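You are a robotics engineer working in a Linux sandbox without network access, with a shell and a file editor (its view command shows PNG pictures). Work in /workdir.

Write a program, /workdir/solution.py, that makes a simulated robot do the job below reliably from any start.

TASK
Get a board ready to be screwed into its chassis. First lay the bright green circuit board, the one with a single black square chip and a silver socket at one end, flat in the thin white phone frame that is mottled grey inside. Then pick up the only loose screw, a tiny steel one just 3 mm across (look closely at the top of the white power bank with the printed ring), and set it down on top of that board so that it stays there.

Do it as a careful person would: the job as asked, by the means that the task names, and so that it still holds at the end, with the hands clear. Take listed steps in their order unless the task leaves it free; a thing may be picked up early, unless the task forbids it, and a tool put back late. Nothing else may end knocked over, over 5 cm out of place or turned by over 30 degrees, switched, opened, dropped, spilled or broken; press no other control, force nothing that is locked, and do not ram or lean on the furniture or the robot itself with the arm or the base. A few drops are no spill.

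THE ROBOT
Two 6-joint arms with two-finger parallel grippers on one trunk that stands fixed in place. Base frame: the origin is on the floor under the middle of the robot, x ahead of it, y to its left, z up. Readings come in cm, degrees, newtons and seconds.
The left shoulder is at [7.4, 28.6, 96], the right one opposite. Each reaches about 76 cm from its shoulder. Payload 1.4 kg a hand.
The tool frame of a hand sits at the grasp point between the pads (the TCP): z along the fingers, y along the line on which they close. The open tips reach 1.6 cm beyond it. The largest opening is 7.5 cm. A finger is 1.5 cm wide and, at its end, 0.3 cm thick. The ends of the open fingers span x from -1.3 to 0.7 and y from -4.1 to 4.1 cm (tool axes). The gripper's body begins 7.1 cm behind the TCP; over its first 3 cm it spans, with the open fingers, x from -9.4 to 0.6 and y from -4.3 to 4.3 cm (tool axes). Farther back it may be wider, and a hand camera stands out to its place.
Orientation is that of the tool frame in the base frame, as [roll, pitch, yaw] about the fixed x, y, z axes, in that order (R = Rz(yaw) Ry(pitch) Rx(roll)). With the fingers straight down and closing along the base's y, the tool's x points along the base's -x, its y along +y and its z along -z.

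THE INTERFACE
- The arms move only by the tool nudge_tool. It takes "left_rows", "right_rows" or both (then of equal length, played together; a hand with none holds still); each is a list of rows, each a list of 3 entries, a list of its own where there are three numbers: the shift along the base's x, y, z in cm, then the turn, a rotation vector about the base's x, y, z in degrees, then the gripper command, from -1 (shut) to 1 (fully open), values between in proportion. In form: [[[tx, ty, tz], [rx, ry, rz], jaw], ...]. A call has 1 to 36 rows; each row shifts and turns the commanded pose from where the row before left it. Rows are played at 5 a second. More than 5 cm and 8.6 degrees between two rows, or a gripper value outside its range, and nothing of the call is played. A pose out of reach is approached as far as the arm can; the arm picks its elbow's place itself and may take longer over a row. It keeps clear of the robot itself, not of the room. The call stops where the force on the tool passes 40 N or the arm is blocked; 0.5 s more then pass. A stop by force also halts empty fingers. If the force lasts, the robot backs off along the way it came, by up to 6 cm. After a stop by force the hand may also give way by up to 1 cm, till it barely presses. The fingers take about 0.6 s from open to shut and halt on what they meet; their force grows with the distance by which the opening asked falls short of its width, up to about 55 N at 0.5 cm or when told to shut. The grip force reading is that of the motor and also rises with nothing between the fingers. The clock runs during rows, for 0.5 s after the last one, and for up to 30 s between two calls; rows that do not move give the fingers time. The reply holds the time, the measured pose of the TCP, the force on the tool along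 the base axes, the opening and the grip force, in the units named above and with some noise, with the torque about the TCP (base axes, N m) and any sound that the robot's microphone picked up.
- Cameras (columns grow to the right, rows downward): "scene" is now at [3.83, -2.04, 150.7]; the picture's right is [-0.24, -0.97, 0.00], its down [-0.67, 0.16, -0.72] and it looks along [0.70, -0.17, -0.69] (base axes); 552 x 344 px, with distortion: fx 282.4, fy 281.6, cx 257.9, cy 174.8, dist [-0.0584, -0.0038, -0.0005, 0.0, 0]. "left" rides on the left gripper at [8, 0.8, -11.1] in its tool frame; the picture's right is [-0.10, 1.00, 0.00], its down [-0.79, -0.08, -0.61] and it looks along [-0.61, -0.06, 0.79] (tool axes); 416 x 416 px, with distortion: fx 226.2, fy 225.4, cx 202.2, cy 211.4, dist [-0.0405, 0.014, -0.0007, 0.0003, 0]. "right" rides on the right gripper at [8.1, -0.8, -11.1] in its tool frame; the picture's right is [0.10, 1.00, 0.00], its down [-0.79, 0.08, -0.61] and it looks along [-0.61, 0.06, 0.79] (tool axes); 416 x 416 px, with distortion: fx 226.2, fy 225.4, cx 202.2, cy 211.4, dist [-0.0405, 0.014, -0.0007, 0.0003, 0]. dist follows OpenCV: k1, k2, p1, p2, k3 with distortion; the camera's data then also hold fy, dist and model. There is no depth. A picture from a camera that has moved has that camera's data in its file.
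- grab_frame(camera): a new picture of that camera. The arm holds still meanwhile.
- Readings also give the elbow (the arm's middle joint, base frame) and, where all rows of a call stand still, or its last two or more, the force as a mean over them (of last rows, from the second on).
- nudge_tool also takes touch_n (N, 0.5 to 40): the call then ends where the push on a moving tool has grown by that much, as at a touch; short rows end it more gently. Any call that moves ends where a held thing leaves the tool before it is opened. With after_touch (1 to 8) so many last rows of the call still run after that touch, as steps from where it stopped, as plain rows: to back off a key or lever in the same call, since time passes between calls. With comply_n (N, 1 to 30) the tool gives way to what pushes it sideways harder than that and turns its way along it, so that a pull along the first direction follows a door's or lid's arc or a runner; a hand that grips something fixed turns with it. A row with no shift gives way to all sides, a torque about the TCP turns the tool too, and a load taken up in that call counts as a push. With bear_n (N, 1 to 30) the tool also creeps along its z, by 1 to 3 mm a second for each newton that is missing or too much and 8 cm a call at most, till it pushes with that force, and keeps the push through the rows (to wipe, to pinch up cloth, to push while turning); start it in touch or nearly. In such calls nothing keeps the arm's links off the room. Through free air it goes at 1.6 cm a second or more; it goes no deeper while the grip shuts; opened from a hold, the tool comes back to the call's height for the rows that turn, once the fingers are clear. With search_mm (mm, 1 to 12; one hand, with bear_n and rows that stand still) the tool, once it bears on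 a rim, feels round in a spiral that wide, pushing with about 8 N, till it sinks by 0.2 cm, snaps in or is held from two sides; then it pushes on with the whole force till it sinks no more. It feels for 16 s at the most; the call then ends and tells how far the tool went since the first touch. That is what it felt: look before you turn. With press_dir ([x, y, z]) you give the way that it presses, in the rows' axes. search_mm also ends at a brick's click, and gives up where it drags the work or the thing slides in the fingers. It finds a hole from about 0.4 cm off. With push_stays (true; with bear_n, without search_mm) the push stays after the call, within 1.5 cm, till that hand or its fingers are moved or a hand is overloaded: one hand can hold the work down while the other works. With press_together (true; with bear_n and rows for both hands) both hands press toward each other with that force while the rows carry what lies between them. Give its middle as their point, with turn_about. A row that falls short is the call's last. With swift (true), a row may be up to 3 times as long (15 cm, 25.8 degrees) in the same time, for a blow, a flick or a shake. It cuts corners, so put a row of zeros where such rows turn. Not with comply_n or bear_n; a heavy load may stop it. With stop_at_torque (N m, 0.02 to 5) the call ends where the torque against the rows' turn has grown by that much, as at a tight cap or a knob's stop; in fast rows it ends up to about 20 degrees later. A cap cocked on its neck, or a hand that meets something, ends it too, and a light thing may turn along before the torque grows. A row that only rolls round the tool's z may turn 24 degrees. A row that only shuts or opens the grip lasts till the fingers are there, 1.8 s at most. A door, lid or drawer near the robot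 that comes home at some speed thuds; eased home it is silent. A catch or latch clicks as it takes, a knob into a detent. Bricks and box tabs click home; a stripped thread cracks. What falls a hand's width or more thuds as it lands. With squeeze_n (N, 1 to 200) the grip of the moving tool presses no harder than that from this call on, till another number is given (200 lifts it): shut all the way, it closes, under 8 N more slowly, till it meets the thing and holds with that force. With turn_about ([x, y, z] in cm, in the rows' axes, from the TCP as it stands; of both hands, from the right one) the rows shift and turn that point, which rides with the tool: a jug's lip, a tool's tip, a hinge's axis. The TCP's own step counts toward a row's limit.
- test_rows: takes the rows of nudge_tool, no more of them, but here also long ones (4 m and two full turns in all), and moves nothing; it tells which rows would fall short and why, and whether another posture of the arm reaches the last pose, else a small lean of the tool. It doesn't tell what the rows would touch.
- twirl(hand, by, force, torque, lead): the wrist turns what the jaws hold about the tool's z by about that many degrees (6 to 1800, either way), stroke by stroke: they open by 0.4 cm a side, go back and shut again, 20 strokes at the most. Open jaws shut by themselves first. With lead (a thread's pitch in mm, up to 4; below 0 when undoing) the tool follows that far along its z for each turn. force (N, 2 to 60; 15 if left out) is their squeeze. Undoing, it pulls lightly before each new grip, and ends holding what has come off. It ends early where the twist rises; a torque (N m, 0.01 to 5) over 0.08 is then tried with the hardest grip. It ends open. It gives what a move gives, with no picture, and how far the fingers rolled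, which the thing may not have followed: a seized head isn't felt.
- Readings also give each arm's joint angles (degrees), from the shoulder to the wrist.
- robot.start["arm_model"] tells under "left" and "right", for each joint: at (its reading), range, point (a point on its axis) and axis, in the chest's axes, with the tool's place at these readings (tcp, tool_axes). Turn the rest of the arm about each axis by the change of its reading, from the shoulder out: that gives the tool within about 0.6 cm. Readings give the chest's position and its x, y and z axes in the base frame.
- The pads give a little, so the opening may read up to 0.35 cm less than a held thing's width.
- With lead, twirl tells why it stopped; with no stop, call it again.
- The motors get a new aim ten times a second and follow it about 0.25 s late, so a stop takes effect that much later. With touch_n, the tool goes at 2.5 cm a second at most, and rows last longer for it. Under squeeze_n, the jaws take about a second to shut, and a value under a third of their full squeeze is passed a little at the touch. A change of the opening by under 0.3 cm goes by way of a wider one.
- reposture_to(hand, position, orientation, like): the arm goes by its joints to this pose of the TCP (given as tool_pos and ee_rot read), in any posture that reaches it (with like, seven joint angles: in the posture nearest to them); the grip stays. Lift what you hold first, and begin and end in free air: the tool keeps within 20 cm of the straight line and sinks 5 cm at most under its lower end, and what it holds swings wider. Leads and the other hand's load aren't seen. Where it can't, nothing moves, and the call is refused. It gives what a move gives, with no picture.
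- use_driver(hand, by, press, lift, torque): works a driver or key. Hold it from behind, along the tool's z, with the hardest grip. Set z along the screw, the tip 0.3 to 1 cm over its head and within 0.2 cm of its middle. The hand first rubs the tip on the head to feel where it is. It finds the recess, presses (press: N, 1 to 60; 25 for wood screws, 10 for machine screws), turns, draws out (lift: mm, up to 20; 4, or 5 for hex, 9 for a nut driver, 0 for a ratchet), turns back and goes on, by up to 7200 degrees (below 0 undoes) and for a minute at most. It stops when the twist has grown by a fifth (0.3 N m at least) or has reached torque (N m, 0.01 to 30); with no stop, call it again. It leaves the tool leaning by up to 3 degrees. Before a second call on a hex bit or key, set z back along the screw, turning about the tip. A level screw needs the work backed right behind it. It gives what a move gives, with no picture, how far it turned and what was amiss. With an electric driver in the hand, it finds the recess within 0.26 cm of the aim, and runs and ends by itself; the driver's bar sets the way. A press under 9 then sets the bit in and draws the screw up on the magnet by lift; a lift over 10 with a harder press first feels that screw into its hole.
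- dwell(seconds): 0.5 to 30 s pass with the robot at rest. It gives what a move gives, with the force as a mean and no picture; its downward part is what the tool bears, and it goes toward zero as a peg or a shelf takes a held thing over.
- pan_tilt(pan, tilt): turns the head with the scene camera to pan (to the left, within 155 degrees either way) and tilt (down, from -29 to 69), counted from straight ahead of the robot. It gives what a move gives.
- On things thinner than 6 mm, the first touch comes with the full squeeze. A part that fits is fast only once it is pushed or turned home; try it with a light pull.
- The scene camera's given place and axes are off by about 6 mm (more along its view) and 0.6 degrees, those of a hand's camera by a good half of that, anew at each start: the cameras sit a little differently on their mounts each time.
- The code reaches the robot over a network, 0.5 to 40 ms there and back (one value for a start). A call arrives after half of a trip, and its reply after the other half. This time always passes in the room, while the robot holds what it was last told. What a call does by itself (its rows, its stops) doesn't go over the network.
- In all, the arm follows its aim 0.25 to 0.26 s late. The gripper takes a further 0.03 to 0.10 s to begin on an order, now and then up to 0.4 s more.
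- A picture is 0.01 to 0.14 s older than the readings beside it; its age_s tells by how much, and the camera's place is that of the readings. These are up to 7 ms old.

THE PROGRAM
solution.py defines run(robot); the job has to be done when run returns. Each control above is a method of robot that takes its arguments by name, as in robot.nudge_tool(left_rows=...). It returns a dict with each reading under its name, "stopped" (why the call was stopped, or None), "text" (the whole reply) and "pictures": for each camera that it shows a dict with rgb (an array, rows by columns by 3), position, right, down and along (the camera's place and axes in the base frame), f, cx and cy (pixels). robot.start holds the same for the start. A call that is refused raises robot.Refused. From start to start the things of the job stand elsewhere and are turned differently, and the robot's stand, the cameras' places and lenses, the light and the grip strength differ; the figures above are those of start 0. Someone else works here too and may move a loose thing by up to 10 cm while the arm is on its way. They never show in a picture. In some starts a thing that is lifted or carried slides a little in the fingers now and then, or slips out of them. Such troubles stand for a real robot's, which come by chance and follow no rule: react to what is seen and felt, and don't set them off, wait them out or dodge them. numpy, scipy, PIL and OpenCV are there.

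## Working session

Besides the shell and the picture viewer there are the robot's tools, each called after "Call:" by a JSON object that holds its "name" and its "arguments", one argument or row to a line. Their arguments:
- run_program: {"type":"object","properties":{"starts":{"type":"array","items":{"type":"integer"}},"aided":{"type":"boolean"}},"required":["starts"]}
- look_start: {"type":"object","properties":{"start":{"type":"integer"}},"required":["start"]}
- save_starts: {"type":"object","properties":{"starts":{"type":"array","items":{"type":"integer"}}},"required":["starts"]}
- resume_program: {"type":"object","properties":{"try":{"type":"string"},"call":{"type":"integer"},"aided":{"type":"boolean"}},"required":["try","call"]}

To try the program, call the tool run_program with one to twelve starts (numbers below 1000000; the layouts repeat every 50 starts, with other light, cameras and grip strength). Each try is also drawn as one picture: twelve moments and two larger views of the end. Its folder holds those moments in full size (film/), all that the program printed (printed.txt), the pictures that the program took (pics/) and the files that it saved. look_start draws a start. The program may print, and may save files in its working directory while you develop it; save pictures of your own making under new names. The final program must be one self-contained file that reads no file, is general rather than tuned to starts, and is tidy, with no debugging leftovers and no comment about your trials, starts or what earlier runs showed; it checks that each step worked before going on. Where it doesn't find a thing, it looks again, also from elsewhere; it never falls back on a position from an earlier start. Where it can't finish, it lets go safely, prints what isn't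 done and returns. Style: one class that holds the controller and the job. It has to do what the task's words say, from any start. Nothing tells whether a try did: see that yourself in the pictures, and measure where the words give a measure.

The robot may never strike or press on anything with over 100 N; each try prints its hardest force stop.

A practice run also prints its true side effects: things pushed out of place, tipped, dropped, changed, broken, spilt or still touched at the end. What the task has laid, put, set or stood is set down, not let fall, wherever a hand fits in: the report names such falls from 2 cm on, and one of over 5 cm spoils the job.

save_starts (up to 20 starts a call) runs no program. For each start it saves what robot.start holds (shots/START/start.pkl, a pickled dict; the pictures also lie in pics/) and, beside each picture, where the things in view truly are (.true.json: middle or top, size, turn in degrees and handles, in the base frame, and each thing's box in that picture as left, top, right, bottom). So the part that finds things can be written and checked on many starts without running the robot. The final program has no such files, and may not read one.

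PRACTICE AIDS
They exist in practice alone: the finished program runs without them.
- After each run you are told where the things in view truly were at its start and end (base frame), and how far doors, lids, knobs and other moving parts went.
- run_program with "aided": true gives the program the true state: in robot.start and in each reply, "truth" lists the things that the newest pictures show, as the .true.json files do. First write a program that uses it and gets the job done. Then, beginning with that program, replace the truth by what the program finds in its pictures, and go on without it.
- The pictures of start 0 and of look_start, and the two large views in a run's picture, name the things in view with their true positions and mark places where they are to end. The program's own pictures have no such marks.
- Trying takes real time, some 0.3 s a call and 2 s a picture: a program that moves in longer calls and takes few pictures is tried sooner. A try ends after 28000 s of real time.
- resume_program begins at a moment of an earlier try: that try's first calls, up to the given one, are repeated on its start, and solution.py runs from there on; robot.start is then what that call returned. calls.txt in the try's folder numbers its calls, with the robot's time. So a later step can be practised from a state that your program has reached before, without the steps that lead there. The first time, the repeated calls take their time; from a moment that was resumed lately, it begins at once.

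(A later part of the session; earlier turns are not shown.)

View /workdir/view/a.png

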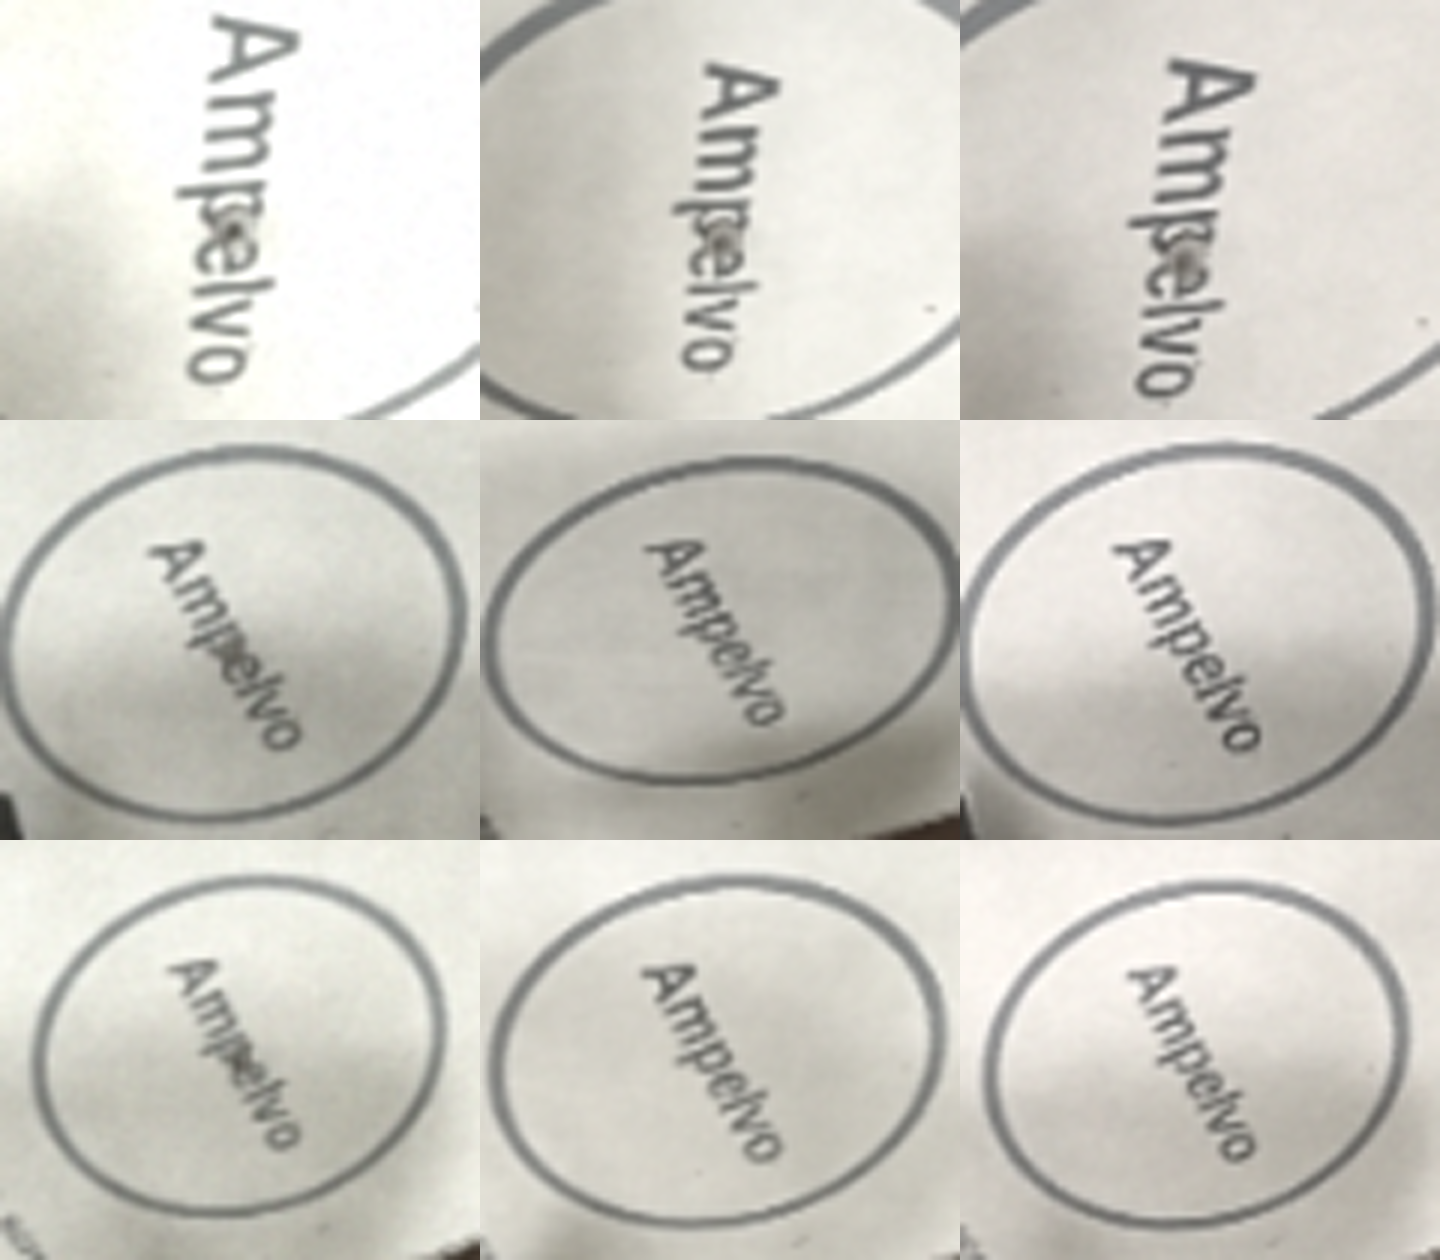

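```bash
cd /workdir; ls; ls src tools runs; cat build.sh; cat src/a_head.py src/b_kin.py
```

```text
__pycache__
build.sh
pics
runs
shots
solution.py
src
start0
tools
view
runs:
003_start0
004_start0
005_start0
005_start5
006_start5
007_start0
007_start1
007_start2
007_start5

src:
a_head.py
b_kin.py
c_vis.py
d_find.py
dev.py

tools:
base.py
base2.py
finger.npy
kin.py
lg.py
load.py
mont.py
summ.py
vis.py
#!/bin/bash
cd /workdir; cat src/a_head.py src/b_kin.py src/c_vis.py src/d_find.py $(ls src/e_*.py 2>/dev/null) "$@" > solution.py; python3 -m py_compile solution.py
"""Lay the green board in the phone frame, then set the loose screw down on the board.

Lengths are in cm and angles in degrees. A pose is a 4 x 4 matrix in the base frame, and the
pose of a hand is taken midway between the ends of its fingers. The arms' readings are off by
some degrees, so every close look at a thing that lies flat also tells how the hand truly stands.
"""
import itertools
from types import SimpleNamespace

import cv2
import numpy as np
from scipy.ndimage import map_coordinates
from scipy.optimize import least_squares
from scipy.spatial.transform import Rotation

HANDS = ("left", "right")
JOINTS = [0, 1, 3, 4, 5, 6]
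BENCH_HEIGHT = 76.0
TIP_BEYOND_TCP = 1.6
WIDEST_OPENING = 7.5

BOARD = SimpleNamespace(name="board", length=9.0, width=6.0, height=0.16, corner=0.4)
FRAME = SimpleNamespace(name="frame", length=14.8, width=7.2, height=0.6, corner=1.4)
BANK = SimpleNamespace(name="power bank", length=19.0, width=8.0, height=1.8, corner=1.4)

# Outline of a finger as its own hand's camera sees it; y counts from the finger's pad.
FINGER = np.array([
    [-3.41, 0.0, -4.19], [-2.24, 0.0, -2.30], [-1.13, 0.0, -0.80], [-0.46, 0.0, -0.15],
    [0.64, 0.0, -0.16], [0.5, 0.35, 0.0], [0.5, 0.53, -1.02], [0.5, 0.82, -2.64],
    [0.5, 1.64, -4.62], [0.5, 2.36, -6.35]])


def pose(position=(0, 0, 0), turn=(0, 0, 0)):
    """The pose with this position and rotation vector."""
    matrix = np.eye(4)
    matrix[:3, :3] = cv2.Rodrigues(np.radians(np.asarray(turn, float)))[0]
    matrix[:3, 3] = position
    return matrix


def turn_of(matrix):
    return Rotation.from_matrix(matrix[:3, :3]).as_rotvec(degrees=True)


def yaw_of(matrix):
    return np.degrees(np.arctan2(matrix[1, 0], matrix[0, 0]))


def wrap(angle, period=360):
    return (angle + period / 2) % period - period / 2


def inverse(matrix):
    return np.linalg.inv(matrix)


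def apply(matrix, points):
    return np.asarray(points, float) @ matrix[:3, :3].T + matrix[:3, 3]


def about(point, turn):
    """The motion that turns everything about this point."""
    return pose(point, turn) @ pose(-np.asarray(point, float))


def raised(matrix, height):
    return pose((0, 0, height)) @ matrix


def hand_pose(point, yaw=0.0, lean=0.0):
    """Fingers down on the point with the camera facing along yaw; lean swings the wrist back."""
    return pose(point, (0, 0, yaw)) @ pose(turn=(0, 180 - lean, 0))


class Job:
    def __init__(self, robot):
        self.robot = robot
        self.state = robot.start
        self.arms = {hand: self.describe_arm(hand) for hand in HANDS}
        self.places = {}

    # ------------------------------------------------------------------ kinematics

    def describe_arm(self, hand):
        start = self.robot.start
        model = start["arm_model"][hand]
        chest = np.array(start["chest position"])
        axes = np.array(model["axis"])[JOINTS]
        tool = pose(chest + model["tcp"], turn_of(np.array(model["tool_axes"]).T))
        return SimpleNamespace(
            at=np.array(model["at"])[JOINTS], range=np.array(model["range"])[JOINTS],
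            points=np.array(model["point"])[JOINTS] + chest,
            axes=axes / np.linalg.norm(axes, axis=1, keepdims=True),
            tip=tool @ pose((0, 0, TIP_BEYOND_TCP)), aim=self.reading(hand), jaw=1.0,
            mount=inverse(self.reading(hand)) @ self.camera_pose(start["pictures"][hand]),
            mount_shift=np.zeros(3), tilt=np.zeros(3), sag=0.0, levelled=False)

    def reading(self, hand):
        turn = Rotation.from_euler("xyz", self.state[hand + "_ee_rot"], degrees=True)
        tool = pose(self.state[hand + "_tool_pos"], turn.as_rotvec(degrees=True))
        return tool @ pose((0, 0, TIP_BEYOND_TCP))

    def as_true(self, hand, read):
        arm = self.arms[hand]
        return raised(about(read[:3, 3], arm.tilt) @ read, arm.sag)

    def as_read(self, hand, true):
        arm = self.arms[hand]
        return raised(about(true[:3, 3], -arm.tilt) @ true, -arm.sag)

    def where(self, hand):
        return self.as_true(hand, self.reading(hand))

    def forward(self, hand, angles):
        """The hand's pose at these joint angles, and its Jacobian."""
        arm = self.arms[hand]
        chain, axes, points = np.eye(4), [], []
        for axis, point, change in zip(arm.axes, arm.points, angles - arm.at):
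            axes.append(chain[:3, :3] @ axis)
            points.append(apply(chain, point))
            chain = chain @ about(point, axis * change)
        tip = chain @ arm.tip
        return tip, np.vstack([np.cross(axes, tip[:3, 3] - np.array(points)).T, np.array(axes).T])

    def solve(self, hand, target, margin=1.0):
        """Joint angles for a pose that keep a margin from the stops and from a straight elbow."""
        arm = self.arms[hand]
        low, high = arm.range[:, 0] + margin, arm.range[:, 1] - margin
        low[2] = 18 + 3 * margin
        offset = target[:2, 3] - arm.points[0, :2]
        bearing = np.degrees(np.arctan2(offset[1], offset[0]))
        roll = wrap(np.degrees(np.arctan2(-target[0, 1], target[1, 1])) - bearing)
        angles = np.array([bearing * arm.axes[0, 2], 45, 75, 50, 90, -roll * arm.axes[0, 2]])
        weight = np.array([1, 1, 1, 20, 20, 20.0])
        previous = np.inf
        for step in range(40):
            angles = np.clip(angles, low, high)
            tip, jacobian = self.forward(hand, angles)
            error = weight * np.r_[target[:3, 3] - tip[:3, 3], np.radians(turn_of(target @ inverse(tip)))]
            size = np.linalg.norm(error)
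            if size < 0.01:
                return angles
            if step > 5 and size > 0.95 * previous:
                break
            previous, jacobian = size, jacobian * weight[:, None]
            change = np.degrees(np.linalg.solve(jacobian.T @ jacobian + 0.3 * np.eye(6), jacobian.T @ error))
            angles = angles + change * min(1, 30 / np.abs(change).max())
        return None

    def reaches(self, hand, target, margin=5.0, heights=(0, 4)):
        return all(self.solve(hand, self.as_read(hand, raised(target, height)), margin) is not None
                   for height in heights)

    # ------------------------------------------------------------------ motion

    def play(self, hand, path, speed=15.0, rest=1, **options):
        """Lead the hand's aim through these poses (as read), at most at this speed in cm/s."""
        arm = self.arms[hand]
        rows = []
        for target in path:
            shift = (target - arm.aim) @ [0, 0, -TIP_BEYOND_TCP, 1]
            turn = turn_of(target @ inverse(arm.aim))
            count = int(np.ceil(max(5 * np.linalg.norm(shift) / speed, np.linalg.norm(turn) / 8, 1e-6)))
            rows += [[(shift[:3] / count).tolist(), (turn / count).tolist(), arm.jaw]] * count
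            arm.aim = target
        rows += [[[0, 0, 0], [0, 0, 0], arm.jaw]] * rest
        for first in range(0, len(rows), 36):
            self.state = self.robot.nudge_tool(**{hand + "_rows": rows[first:first + 36]}, **options)
            if self.state["stopped"]:
                break
        lag = np.linalg.norm(arm.aim[:3, 3] - self.reading(hand)[:3, 3])
        if self.state["stopped"] or lag > 3.5:
            arm.aim = self.reading(hand)
        return not self.state["stopped"]

    def set_jaw(self, hand, opening, **options):
        self.arms[hand].jaw = 2 * opening / WIDEST_OPENING - 1
        self.play(hand, [], rest=3, **options)

    def joint_angles(self, hand):
        return np.array(self.state[hand + "_joint angles"])[JOINTS]

    def travel(self, hand, target, speed=18.0):
        """Go to a pose in free air by way of the joints, never sinking below the straight line."""
        goal = self.as_read(hand, target)
        end = self.solve(hand, goal)
        if end is None:
            return False
        for _ in range(3):
            begin, height = self.joint_angles(hand), self.reading(hand)[2, 3]
            count = int(np.abs(end - begin).max() / 5) + 1
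            path = []
            for share in np.arange(1, count) / count:
                waypoint = self.forward(hand, begin + share * (end - begin))[0]
                path.append(raised(waypoint, max(0, height + share * (goal[2, 3] - height) - waypoint[2, 3])))
            self.play(hand, path + [goal], speed)
            here = self.reading(hand)
            if np.linalg.norm((goal - here)[:3, 3]) < 1.5 and np.linalg.norm(turn_of(goal @ inverse(here))) < 4:
                return True
            self.arms[hand].aim = here
        return False

    def settle(self, hand, target, tolerance=0.15, shake=1.0):
        """Come to rest right on a pose close by. A fading wiggle frees the joints from their friction."""
        arm = self.arms[hand]
        goal = self.as_read(hand, target)
        aim = goal
        for _ in range(4):
            angles = self.solve(hand, aim)
            if angles is None:
                return False
            swing = shake * np.array([0.5, 1.3, -1.1, 0.7, 0.6, 0.7])
            wiggle = [self.forward(hand, angles + swing * (-1) ** k * (1 - k / 8))[0] for k in range(8)]
            self.play(hand, [aim] + wiggle + [aim], speed=10)
            here = self.reading(hand)
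            shift, turn = (goal - here)[:3, 3], turn_of(goal @ inverse(here))
            if np.linalg.norm(shift * [1, 1, 0.5]) < tolerance and np.linalg.norm(turn) < 4 * tolerance:
                break
            aim = pose(0.7 * shift) @ about(aim[:3, 3], 0.7 * turn) @ arm.aim
        return True
```

```bash
cd /workdir; cat src/c_vis.py src/d_find.py src/dev.py; cat tools/load.py tools/lg.py tools/mont.py
```

```text
    # ------------------------------------------------------------------ pictures

    @staticmethod
    def camera_pose(picture):
        axes = np.array([picture["right"], picture["down"], picture["along"]]).T
        return pose(picture["position"], turn_of(axes))

    @staticmethod
    def project(view, points):
        local = apply(inverse(view.camera), points)
        x, y = (local[..., i] / np.maximum(local[..., 2], 1e-3) for i in (0, 1))
        x, y = np.clip(x, -1.6, 1.6), np.clip(y, -1.6, 1.6)
        lens, r2 = view.lens, x * x + y * y
        k1, k2, p1, p2, k3 = lens["dist"]
        radial = 1 + r2 * (k1 + r2 * (k2 + r2 * k3))
        return np.stack([lens["cx"] + lens["f"] * (x * radial + 2 * p1 * x * y + p2 * (r2 + 2 * x * x)),
                         lens["cy"] + lens["fy"] * (y * radial + p1 * (r2 + 2 * y * y) + 2 * p2 * x * y)], -1)

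    @staticmethod
    def sample(image, pixels):
        return map_coordinates(image, [pixels[..., 1], pixels[..., 0]], order=1)

    def view_of(self, camera, picture):
        """A picture with its camera's true pose and the pixels that the hand itself leaves free."""
        rgb = picture["rgb"].astype(np.float32)
        view = SimpleNamespace(name=camera, lens=picture, rgb=rgb, camera=self.camera_pose(picture),
                               free=np.ones(rgb.shape[:2], np.float32))
        view.pivot = view.camera[:3, 3]
        if camera in HANDS:
            arm = self.arms[camera]
            view.hand = self.as_true(camera, view.camera @ inverse(arm.mount))
            view.camera = view.hand @ pose(arm.mount_shift) @ arm.mount
            view.pivot = view.hand[:3, 3]
            for finger in self.finger_outlines(camera):
                self.hide(view, apply(view.hand, finger), 2)
            rack = [[0.6, y, z] for z, ys in ((-6.3, (-7, 0, 7)), (-11, (7, 0, -7))) for y in ys]
            self.hide(view, apply(view.hand, rack), 2)
        return view

    def look(self, camera):
        return self.view_of(camera, self.robot.grab_frame(camera=camera)["pictures"][camera])

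    def hide(self, view, polygon, margin):
        pixels = [np.round(self.project(view, polygon)).astype(np.int32)]
        cv2.fillPoly(view.free, pixels, 0)
        cv2.polylines(view.free, pixels, True, 0, 2 * margin + 1)

    def finger_outlines(self, hand):
        finger = FINGER + [0, self.state[hand + "_opening"] / 2, 0]
        return finger, finger * [1, -1, 1]

    def find_edges(self, view, points, directions, strength, reach):
        """Across each point of an outline, the subpixel place where strength(profile) peaks."""
        pixels = self.project(view, points)
        along = self.project(view, points + 0.01 * directions) - pixels
        normals = along[:, ::-1] * [1, -1] / (np.linalg.norm(along, axis=1, keepdims=True) + 1e-12)
        steps = np.arange(-reach - 1, reach + 1.01, 0.25)
        lines = pixels[:, None] + normals[:, None] * steps[:, None]
        profile = np.stack([self.sample(view.rgb[..., i], lines) for i in range(3)], -1)
        jump = strength(profile[:, :-8], profile[:, 8:], np.stack([lines[:, :-8], lines[:, 8:]]))
        steps = steps[4:-4]
        peak = jump.max(1)
        weight = np.clip(jump - peak[:, None] / 2, 0, None) * (np.abs(steps - steps[jump.argmax(1), None]) < 2.5)
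        offsets = (weight * steps).sum(1) / (weight.sum(1) + 1e-9)
        return pixels + normals * offsets[:, None], normals, peak

    def calibrate_mount(self, hand, picture):
        """Find how the camera sits on the hand from where it sees the open fingers."""
        arm = self.arms[hand]
        points, directions = [], []
        for finger in self.finger_outlines(hand):
            for a, b in zip(finger[:-1], finger[1:]):
                for share in np.arange(0.1, 1, 0.2):
                    points.append(a + share * (b - a))
                    directions.append(b - a)
        points, directions = np.array(points), np.array(directions)
        view = SimpleNamespace(lens=picture, rgb=cv2.GaussianBlur(picture["rgb"].astype(np.float32), (0, 0), 0.7))

        def contrast(inner, outer, _):
            change = inner - outer
            return np.hypot(change.mean(-1), 2.5 * (change[..., 0] - change[..., 2]))

        def misses(shift):
            view.camera = pose(shift) @ arm.mount
            return ((self.project(view, points) - edges) * normals).sum(1)[peak > 14]

        best = np.inf
        for across in ((0, 0, 0), (0.4, 0, 0.3), (-0.4, 0, -0.3), (0, 0.4, 0), (0, -0.4, 0)):
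            shift = np.array(across, float)
            for reach in (8, 5, 3, 3):
                view.camera = pose(shift) @ arm.mount
                edges, normals, peak = self.find_edges(view, points, directions, contrast, reach)
                shift = least_squares(lambda s: np.r_[misses(s), s], shift, loss="cauchy", f_scale=0.5).x
            cost = -np.exp(-misses(shift) ** 2).sum()
            if cost < best:
                best, arm.mount_shift = cost, shift

    @staticmethod
    def rim_of(thing, height=0.0):
        corners = np.array([[1, 1], [-1, 1], [-1, -1], [1, -1]]) * [thing.length / 2, thing.width / 2]
        return np.c_[corners, np.full(4, height)]

    @staticmethod
    def greenness(rgb):
        return rgb[..., 1] - (rgb[..., 0] + rgb[..., 2]) / 2

    def fit_outline(self, view, thing, guess, slack=(2.0, 0.5), reaches=(8, 4, 2, 2)):
        """Fit a thing's pose to its outline; slack is how far its tilt and height may differ from the guess."""
        corners = self.rim_of(thing)
        points, directions = [], []
        for a, b in zip(corners, np.roll(corners, -1, 0)):
            length = np.linalg.norm(b - a)
            for distance in np.linspace(thing.corner, length - thing.corner, 24):
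                points.append(a + (b - a) * distance / length)
                directions.append((b - a) / length)
        points, directions = np.array(points), np.array(directions)

        def step_out(outer, inner, lines):
            if thing is BOARD:
                jump = (self.greenness(inner) - self.greenness(outer)) / (0.15 * inner[..., 1] + 6)
            else:
                jump = (inner[..., 2] - outer[..., 2]) / (0.3 * outer[..., 2] + 6)
            return np.where((self.sample(view.free, lines) > 0.99).all(0), jump, 0)

        def moved(change):
            return pose(change[3:]) @ about(view.pivot, change[:3]) @ guess

        def misses(change):
            return ((self.project(view, apply(moved(change), points)) - edges) * normals).sum(1)

        change = np.zeros(6)
        for reach in reaches:
            eye = apply(inverse(moved(change)), view.camera[:3, 3])
            faces_camera = np.cross(eye - points, directions)[:, 2] > 0
            points[:, 2] = np.where(faces_camera, 0, thing.height)
            edges, normals, peak = self.find_edges(view, apply(moved(change), points),
                                                   directions @ moved(change)[:3, :3].T, step_out, reach)
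            found = peak > 1
            if found.sum() < 12:
                return None
            prior = 0.8 / np.array([slack[0], slack[0], 60, 30, 30, slack[1]])
            fit = least_squares(lambda c: np.r_[misses(c)[found], c * prior], change,
                                loss="soft_l1" if reach > 2 else "cauchy", f_scale=0.5)
            change = fit.x
        visible = self.sample(cv2.erode(view.free, np.ones((5, 5))),
                              self.project(view, apply(moved(change), points))) > 0.99
        good = found & visible & (np.abs(misses(change)) < 1.0)
        return SimpleNamespace(pose=moved(change), support=good.sum() / max(visible.sum(), 1), seen=good.mean(),
                               sides=good.reshape(4, -1).sum(1), edges=edges[good],
                               strain=np.abs(change[[0, 1, 5]] / [slack[0], slack[0], slack[1]]).max())

    def guess_places(self, view, thing, centre, radius, base, count=4):
        """The likeliest poses of a thing, from a picture redrawn as seen from straight above."""
        cell = 0.35
        steps = np.arange(-radius - thing.length / 2, radius + thing.length / 2, cell)
        x, y = np.meshgrid(centre[0] + steps, centre[1] + steps)
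        pixels = self.project(view, np.stack([x, y, np.full_like(x, base + thing.height / 2)], -1))
        known = self.sample(view.free, pixels) > 0.99
        if known.sum() < 100:
            return []
        rgb = np.stack([self.sample(view.rgb[..., i], pixels) for i in range(3)], -1)
        alike = np.clip((rgb[..., 1] - rgb[..., ::2].max(-1)) / (0.12 * rgb[..., 1] + 3), 0, 1)
        if thing is not BOARD:
            wood = np.percentile(rgb[..., 2][known], 35)
            pale = np.clip((rgb.min(-1) / (wood + 1) - 1.25) / 0.6, 0, 1)
            alike = np.maximum(pale, alike) if thing is FRAME else pale
        evidence = np.where(known, alike - 0.5, 0).astype(np.float32)
        span = np.arange(-int(thing.length * 0.6 / cell) - 3, int(thing.length * 0.6 / cell) + 4) * cell
        u, v = np.meshgrid(span, span)
        yaws, scores = np.arange(0, 180, 6), []
        for yaw in np.radians(yaws):
            outside = np.maximum(np.abs(u * np.cos(yaw) + v * np.sin(yaw)) - thing.length / 2,
                                 np.abs(v * np.cos(yaw) - u * np.sin(yaw)) - thing.width / 2)
            inner, ring = outside < -0.2, (outside > 0.3) & (outside < 1.5)
            kernel = (inner / inner.sum() - ring / ring.sum()).astype(np.float32)
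            scores.append(cv2.filter2D(evidence, -1, kernel, borderType=cv2.BORDER_CONSTANT))
        score, yaw = np.max(scores, 0), yaws[np.argmax(scores, 0)]
        score[np.hypot(x - centre[0], y - centre[1]) > radius] = 0
        guesses = []
        while len(guesses) < count and score.max() > 0.3:
            best = np.unravel_index(score.argmax(), score.shape)
            guesses.append((score[best], pose((x[best], y[best], base), (0, 0, yaw[best]))))
            score[np.hypot(x - x[best], y - y[best]) < 4] = 0
        return guesses

    # ------------------------------------------------------------------ finding things

    def survey(self, pan=-4, tilt=54):
        """Note where the head camera sees the three things; returns the names of those seen."""
        self.state = self.robot.pan_tilt(pan=pan, tilt=tilt)
        view = self.look("scene")
        seen = set()
        for thing in (BANK, FRAME, BOARD):
            for score, guess in self.guess_places(view, thing, (52, -4), 42, BENCH_HEIGHT):
                view.pivot = guess[:3, 3]
                fit = self.fit_outline(view, thing, guess, (0.3, 0.3), (3, 2, 2))
                if score > 0.65 and fit and fit.support > 0.55 and fit.strain < 8:
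                    self.places[thing.name] = pose(guess[:3, 3], (0, 0, yaw_of(fit.pose)))
                    seen.add(thing.name)
                    if thing is BANK:
                        self.hide(view, apply(guess, self.rim_of(thing, 1.0)), 0)
                    break
        return seen

    def spot(self, view, thing, base=BENCH_HEIGHT, radius=13.0):
        """Find a flat-lying thing in a hand's picture, and learn from it how the hand truly stands."""
        arm = self.arms[view.name]
        last = self.places[thing.name]
        last = raised(last, base - last[2, 3])
        slack = (1.5, 0.4) if arm.levelled else (5.0, 1.0)
        guesses = [last] + [guess for _, guess in self.guess_places(view, thing, last[:2, 3], radius, base, 2)]
        fits = [self.fit_outline(view, thing, guess, slack, reaches)
                for guess in guesses for reaches in ((5, 3, 2, 2), (14, 9, 5, 3, 2))]
        fits = [fit for fit in fits
                if fit and fit.support > 0.7 and fit.seen > 0.35 and fit.strain < 4 and (fit.sides > 4).sum() >= 3]
        if not fits:
            return None
        fit = max(fits, key=lambda f: f.seen + f.support - 0.03 * f.strain)
        normal = fit.pose[:3, 2]
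        tilt = np.degrees(np.cross(normal, [0, 0, 1]))
        levelling = about(view.pivot, tilt)
        sag = base - (levelling @ fit.pose)[2, 3]
        levelling = raised(levelling, sag)
        arm.tilt, arm.sag, arm.levelled = arm.tilt + tilt, arm.sag + sag, True
        view.camera, view.hand = levelling @ view.camera, levelling @ view.hand
        place = levelling @ fit.pose
        yaw = yaw_of(last) + wrap(yaw_of(place) - yaw_of(last), 180)
        self.places[thing.name] = pose(place[:3, 3], (0, 0, yaw))
        return fit


import pickle
np.set_printoptions(precision=2,suppress=True,linewidth=200)
class Dev(Job):
    log=[]
    def say(s,h,tag=''):
        L=s.state; a=s.arms[h]; r=s.reading(h); w=s.where(h)
        print(tag,h[0],'true',w[:3,3],'lag',(r-a.aim)[:3,3],np.round(turn_of(r@inverse(a.aim)),1),'F',L.get(h+'_mean force',L[h+'_ft_force']),'op',L[h+'_opening'],L[h+'_finger_force'],L['stopped'] or '',L['clock'])
    def look(s,c):
        r=s.robot.grab_frame(camera=c); s.truth={t['name']:t for t in r.get('truth',[])}
        import copy
        s.log.append(dict(cam=c,pic=r['pictures'][c],state={k:v for k,v in s.state.items() if k not in('pictures','text')},truth=s.truth,arms={h:vars(copy.deepcopy(a)) for h,a in s.arms.items()},places=dict(s.places)))
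        return s.view_of(c,r['pictures'][c])
    def spot(s,view,thing,*a,**k):
        f=super().spot(view,thing,*a,**k); p=s.places[thing.name]; a=s.arms[view.name]
        print('  spot#%d'%(len(s.log)-1),thing.name,p[:3,3],'%.1f'%yaw_of(p),'tilt',a.tilt[:2],'sag %.2f'%a.sag,'su %.2f seen %.2f st %.1f'%(f.support,f.seen,f.strain) if f else 'NONE')
        return f
    def tell(s,*names):
        for n,t in s.truth.items():
            if any(x in n for x in names): print('  TRUE',n,t['centre'],t.get('yaw'),'tilt',t.get('tilt'),t.get('size'),t.get('foot_top_z'))
    def dump(s): pickle.dump(s.log,open('log.pkl','wb'))
    def begin(s):
        for h in HANDS: s.calibrate_mount(h,s.robot.start['pictures'][h])
        for h,y in (('left',38),('right',-42)): print(s.travel(h,hand_pose((27,y,93),0)))
        print(s.survey(),{k:(v[:3,3],yaw_of(v)) for k,v in s.places.items()})
import sys,pickle,os,glob; sys.path.insert(0,'/workdir/tools')
from kin import start,truth
exec(''.join(open(f).read() for f in sorted(glob.glob('/workdir/src/[a-e]_*.py'))))
np.set_printoptions(precision=2,suppress=True,linewidth=200)
def load(run): return pickle.load(open(f'/workdir/runs/{run}/log.pkl','rb'))
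_j=None
def revive(e,cls=None):
    j=(cls or Job)(SimpleNamespace(start=start(0)))
    import copy
    j.arms={h:SimpleNamespace(**copy.deepcopy(a)) for h,a in e['arms'].items()}; j.places=dict(e['places']); j.state=e['state']
    return j,j.view_of(e['cam'],e['pic'])
def grid(ims,cols,out='/workdir/view/a.png'):
    h=max(i.shape[0] for i in ims); w=max(i.shape[1] for i in ims); rows=(len(ims)+cols-1)//cols
    M=np.zeros((rows*h,cols*w,3),np.uint8)
    for k,i in enumerate(ims): M[k//cols*h:k//cols*h+i.shape[0],k%cols*w:k%cols*w+i.shape[1]]=np.clip(i if i.ndim==3 else i[...,None],0,255)
    cv2.imwrite(out,M[...,::-1])
import sys,pickle,cv2,numpy as np
# lg.py run scale cols idx[,idx..] [x0,y0,x1,y1]
L=pickle.load(open(f'/workdir/runs/{sys.argv[1]}/log.pkl','rb')); sc=float(sys.argv[2]); cols=int(sys.argv[3]); ims=[]
for i in map(int,sys.argv[4].split(',')):
    im=L[i]['pic']['rgb'][...,::-1]
    if len(sys.argv)>5:
        x0,y0,x1,y1=map(int,sys.argv[5].split(',')); im=im[y0:y1,x0:x1]
    im=cv2.resize(im,None,fx=sc,fy=sc,interpolation=cv2.INTER_CUBIC); cv2.putText(im,'#%d'%i,(3,14),0,0.5,(0,255,255),1); ims.append(im)
h=max(i.shape[0] for i in ims); w=max(i.shape[1] for i in ims); rows=(len(ims)+cols-1)//cols
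M=np.zeros((rows*h,cols*w,3),np.uint8)
for k,i in enumerate(ims): M[k//cols*h:k//cols*h+i.shape[0],k%cols*w:k%cols*w+i.shape[1]]=i
cv2.imwrite('/workdir/view/a.png',M)
import sys,cv2,numpy as np
# mont.py out scale cols file[:x0,y0,x1,y1] ...
out,sc,cols=sys.argv[1],float(sys.argv[2]),int(sys.argv[3])
ims=[]
for a in sys.argv[4:]:
    f,*c=a.split(':'); im=cv2.imread(f)
    if c:
        x0,y0,x1,y1=map(int,c[0].split(',')); im=im[y0:y1,x0:x1]
    im=cv2.resize(im,None,fx=sc,fy=sc,interpolation=cv2.INTER_CUBIC)
    cv2.putText(im,f.split('/')[-1][:-4],(3,12),0,0.45,(0,255,255),1)
    ims.append(im)
h=max(i.shape[0] for i in ims); w=max(i.shape[1] for i in ims)
rows=(len(ims)+cols-1)//cols
M=np.zeros((rows*h,cols*w,3),np.uint8)
for k,i in enumerate(ims): M[k//cols*h:k//cols*h+i.shape[0],k%cols*w:k%cols*w+i.shape[1]]=i
cv2.imwrite(out,M)
```

```bash
cd /workdir; cat tools/kin.py tools/summ.py | head -120; cat /tmp/x.py 2>/dev/null; ls runs/007_start1; python3 tools/summ.py 2>&1 | head -60; nproc
```

```text
import numpy as np, pickle, json, os
from scipy.spatial.transform import Rotation as Rot
def rv(v): return Rot.from_rotvec(v,degrees=True).as_matrix()
DOWN=np.diag([-1.,1,-1])
Rz=lambda a: rv([0,0,a]); Ry=lambda a: rv([0,a,0]); Rx=lambda a: rv([a,0,0])
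def rod(a,t):
    K=np.array([[0,-a[2],a[1]],[a[2],0,-a[0]],[-a[1],a[0],0]]); return np.eye(3)+np.sin(t)*K+(1-np.cos(t))*K@K
class Arm:
    def __init__(s,start,h):
        m=start['arm_model'][h]; k=[0,1,3,4,5,6]
        s.at=np.array(m['at'])[k]; s.rng=np.array(m['range'])[k]
        s.pt=np.array(m['point'])[k]+start['chest position']; s.ax=np.array(m['axis'])[k]; s.ax/=np.linalg.norm(s.ax,axis=1)[:,None]
        s.tcp=np.array(m['tcp'])+start['chest position']; s.R=Rot.from_matrix(np.array(m['tool_axes']).T).as_matrix()
    def fk(s,q):
        R=np.eye(3); t=np.zeros(3); A=[];P=[]
        for i in range(6):
            A.append(R@s.ax[i]); P.append(R@s.pt[i]+t)
            r=rod(s.ax[i],np.radians(q[i]-s.at[i])); t=t+R@(s.pt[i]-r@s.pt[i]); R=R@r
        p=R@s.tcp+t; A=np.array(A);P=np.array(P)
        return p,R@s.R,np.vstack([np.cross(A,p-P).T,A.T])
    def ik(s,p,R,q0=None,lo=None,hi=None):
        q=s.at.copy() if q0 is None else q0.copy()
        lo=s.rng[:,0]+3; hi=s.rng[:,1]-3; lo[2]=24
        W=np.array([1,1,1,20,20,20.])
        for it in range(40):
            pp,RR,J=s.fk(q); e=np.r_[p-pp,Rot.from_matrix(R@RR.T).as_rotvec()]*W
            if np.linalg.norm(e)<0.03: return q
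            J=J*W[:,None]; d=np.degrees(np.linalg.solve(J.T@J+1*np.eye(6),J.T@e)); d*=min(1,25/np.abs(d).max())
            q=np.clip(q+d,lo,hi)
        return None
def truth(s):
    T={}
    for c in ['scene','left','right']:
        for t in json.load(open(f'/workdir/shots/{s}/pics/000_{c}.true.json'))['things']: T.setdefault(t['name'],t)
    return T
def start(s): return pickle.load(open(f'/workdir/shots/{s}/start.pkl','rb'))
import pickle,json,glob,os,sys
import numpy as np
for s in sorted(int(x) for x in os.listdir('shots')):
    d=pickle.load(open(f'shots/{s}/start.pkl','rb'))
    T={}
    for c in ['scene','left','right']:
        for t in json.load(open(f'shots/{s}/pics/000_{c}.true.json'))['things']:
            T.setdefault(t['name'],t)
    print(s,'L',d['left_tool_pos'],'R',d['right_tool_pos'],'head',d['head pan, tilt'],'chest',d['chest position'])
    for n,t in T.items():
        print('     ',n,t['centre'],t.get('size'),t.get('yaw'),t.get('tilt'))
def run(robot):
    j=Dev(robot); h='left'
    try: exp(j,h)
    finally: j.dump()
def exp(j,h):
    j.begin()
    b=j.places['power bank'][:3,3]
    j.travel(h,hand_pose(b+[-4,0,11],0,15)); j.spot(j.look(h),BANK); j.tell('screw')
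    S=None
    for d in ([5,-5,4.5],[5,0,4.5],[5,5,4.5]):
        b=j.places['power bank'][:3,3]
        if not j.travel(h,hand_pose(b+d,0,27)): print('no')
        j.spot(j.look(h),BANK); j.tell('screw'); S=j.truth.get('tiny loose screw',S)
    if S:
        c=np.array(S['centre'])-j.truth['wireless power bank']['centre']; print('REL',c)
        for z in (4,1.2):
            p=j.places['power bank'][:3,3]+[c[0],c[1],1.8+z]
            for lean in (0,8,16):
                if j.travel(h,hand_pose(p,-20,lean)): break
            j.spot(j.look(h),BANK); j.tell('screw')
calls.txt
film
film.png
log.pkl
pics
printed.txt
solution.py
0 L [26.98, 3.9, 97.27] R [33.98, -25.76, 93.87] head [-13.6, 43.6] chest [0.02, 0.0, 95.99]
      charging board [44.2, -21.7, 76.3] [9.0, 6.0, 0.6] -178.0 0
      white phone frame [68.2, -15.0, 76.3] [14.8, 7.2, 0.6] 47.0 0
      wireless power bank [52.9, 10.0, 76.9] [8.0, 19.0, 1.8] 0.0 0
      power bank button [55.4, 1.9, 77.9] None None None
1 L [37.03, 14.2, 93.97] R [30.41, -13.68, 97.63] head [29.2, 68.8] chest [0.01, -0.0, 96.0]
      charging board [37.3, -7.1, 76.3] [9.0, 6.0, 0.6] -167.0 0
      white phone frame [53.7, -0.2, 76.3] [14.8, 7.2, 0.6] -36.0 0
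      power bank button [45.4, 11.9, 77.9] None None None
      wireless power bank [42.9, 20.0, 76.9] [8.0, 19.0, 1.8] 0.0 0
      red opened phone [63.5, 12.0, 76.4] [7.3, 15.0, 0.8] -90.0 0
      gold back cover [78.0, 20.5, 76.3] [14.6, 7.2, 0.6] -4.0 0
2 L [27.12, 3.6, 98.62] R [29.45, -15.83, 98.33] head [-25.6, 49.4] chest [0.02, 0.0, 96.01]
      charging board [43.8, -22.4, 76.3] [9.0, 6.0, 0.6] 109.0 0
      white phone frame [56.0, -8.0, 76.3] [14.8, 7.2, 0.6] 145.0 0
      power bank button [55.4, 6.9, 77.9] None None None
      wireless power bank [52.9, 15.0, 76.9] [8.0, 19.0, 1.8] 0.0 0
3 L [32.65, 6.36, 93.92] R [36.74, -25.15, 93.87] head [-23.9, 55.1] chest [-0.02, -0.01, 96.0]
      charging board [49.6, -23.9, 76.3] [9.0, 6.0, 0.6] 64.0 0
      white phone frame [55.8, -5.2, 76.3] [14.8, 7.2, 0.6] 153.0 0
      power bank button [50.4, 6.9, 77.9] None None None
      wireless power bank [47.9, 15.0, 76.9] [8.0, 19.0, 1.8] 0.0 0
      red opened phone [68.5, 7.0, 76.4] [7.3, 15.0, 0.8] -90.0 0
4 L [31.73, 10.27, 93.9] R [24.64, -48.09, 96.33] head [19.0, 43.9] chest [-0.01, 0.0, 96.01]
      charging board [53.5, -16.9, 76.3] [9.0, 6.0, 0.6] -58.0 0
      white phone frame [62.5, -3.6, 76.3] [14.8, 7.2, 0.6] -16.0 0
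      wireless power bank [52.9, 15.0, 76.9] [8.0, 19.0, 1.8] 0.0 0
      power bank button [55.4, 6.9, 77.9] None None None
5 L [32.4, 7.74, 93.97] R [23.87, -48.78, 101.06] head [-6.6, 43.4] chest [0.0, 0.0, 96.0]
      charging board [49.2, -19.9, 76.3] [9.0, 6.0, 0.6] 150.0 0
      white phone frame [56.6, -4.7, 76.3] [14.8, 7.2, 0.6] -165.0 0
      wireless power bank [47.9, 15.0, 76.9] [8.0, 19.0, 1.8] 0.0 0
      power bank button [50.4, 6.9, 77.9] None None None
      red opened phone [68.5, 7.0, 76.4] [7.3, 15.0, 0.8] -90.0 0
6 L [26.47, 6.65, 97.22] R [23.32, -48.57, 100.48] head [-18.3, 51.7] chest [0.01, 0.02, 95.97]
      charging board [47.6, -18.7, 76.3] [9.0, 6.0, 0.6] -64.0 0
      white phone frame [64.8, -8.8, 76.3] [14.8, 7.2, 0.6] -108.0 0
      power bank button [50.4, 6.9, 77.9] None None None
      wireless power bank [47.9, 15.0, 76.9] [8.0, 19.0, 1.8] 0.0 0
7 L [31.42, 10.9, 98.42] R [23.24, -49.38, 96.95] head [-19.6, 45.2] chest [-0.01, -0.01, 96.0]
      charging board [58.9, -24.5, 76.3] [9.0, 6.0, 0.6] 177.0 0
      white phone frame [67.5, -8.5, 76.3] [14.8, 7.2, 0.6] 86.0 0
      wireless power bank [52.9, 15.0, 76.9] [8.0, 19.0, 1.8] 0.0 0
      power bank button [55.4, 6.9, 77.9] None None None
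8 L [27.26, 2.81, 93.94] R [35.23, -26.19, 93.85] head [-30.8, 68.2] chest [0.01, -0.01, 95.99]
      charging board [40.8, -30.0, 76.3] [9.0, 6.0, 0.6] -30.0 0
      white phone frame [43.8, -10.6, 76.3] [14.8, 7.2, 0.6] 44.0 0
      wireless power bank [47.9, 10.0, 76.9] [8.0, 19.0, 1.8] 0.0 0
      power bank button [50.4, 1.9, 77.9] None None None
      red opened phone [68.5, 2.0, 76.4] [7.3, 15.0, 0.8] -90.0 0
9 L [40.02, 23.27, 93.84] R [31.92, -10.11, 93.85] head [-1.2, 62.0] chest [-0.02, 0.0, 96.0]
      charging board [41.1, -3.6, 76.3] [9.0, 6.0, 0.6] -122.0 0
      white phone frame [65.4, 0.0, 76.3] [14.8, 7.2, 0.6] -23.0 0
      wireless power bank [47.9, 20.0, 76.9] [8.0, 19.0, 1.8] 0.0 0
      red opened phone [68.5, 12.0, 76.4] [7.3, 15.0, 0.8] -90.0 0
10 L [25.98, 8.89, 100.41] R [28.08, -18.05, 101.82] head [17.6, 56.4] chest [0.01, -0.01, 95.97]
      charging board [42.5, -17.8, 76.3] [9.0, 6.0, 0.6] 171.0 0
      white phone frame [69.4, -8.6, 76.3] [14.8, 7.2, 0.6] -107.0 0
      wireless power bank [52.9, 15.0, 76.9] [8.0, 19.0, 1.8] 0.0 0
      power bank button [55.4, 6.9, 77.9] None None None
2
```

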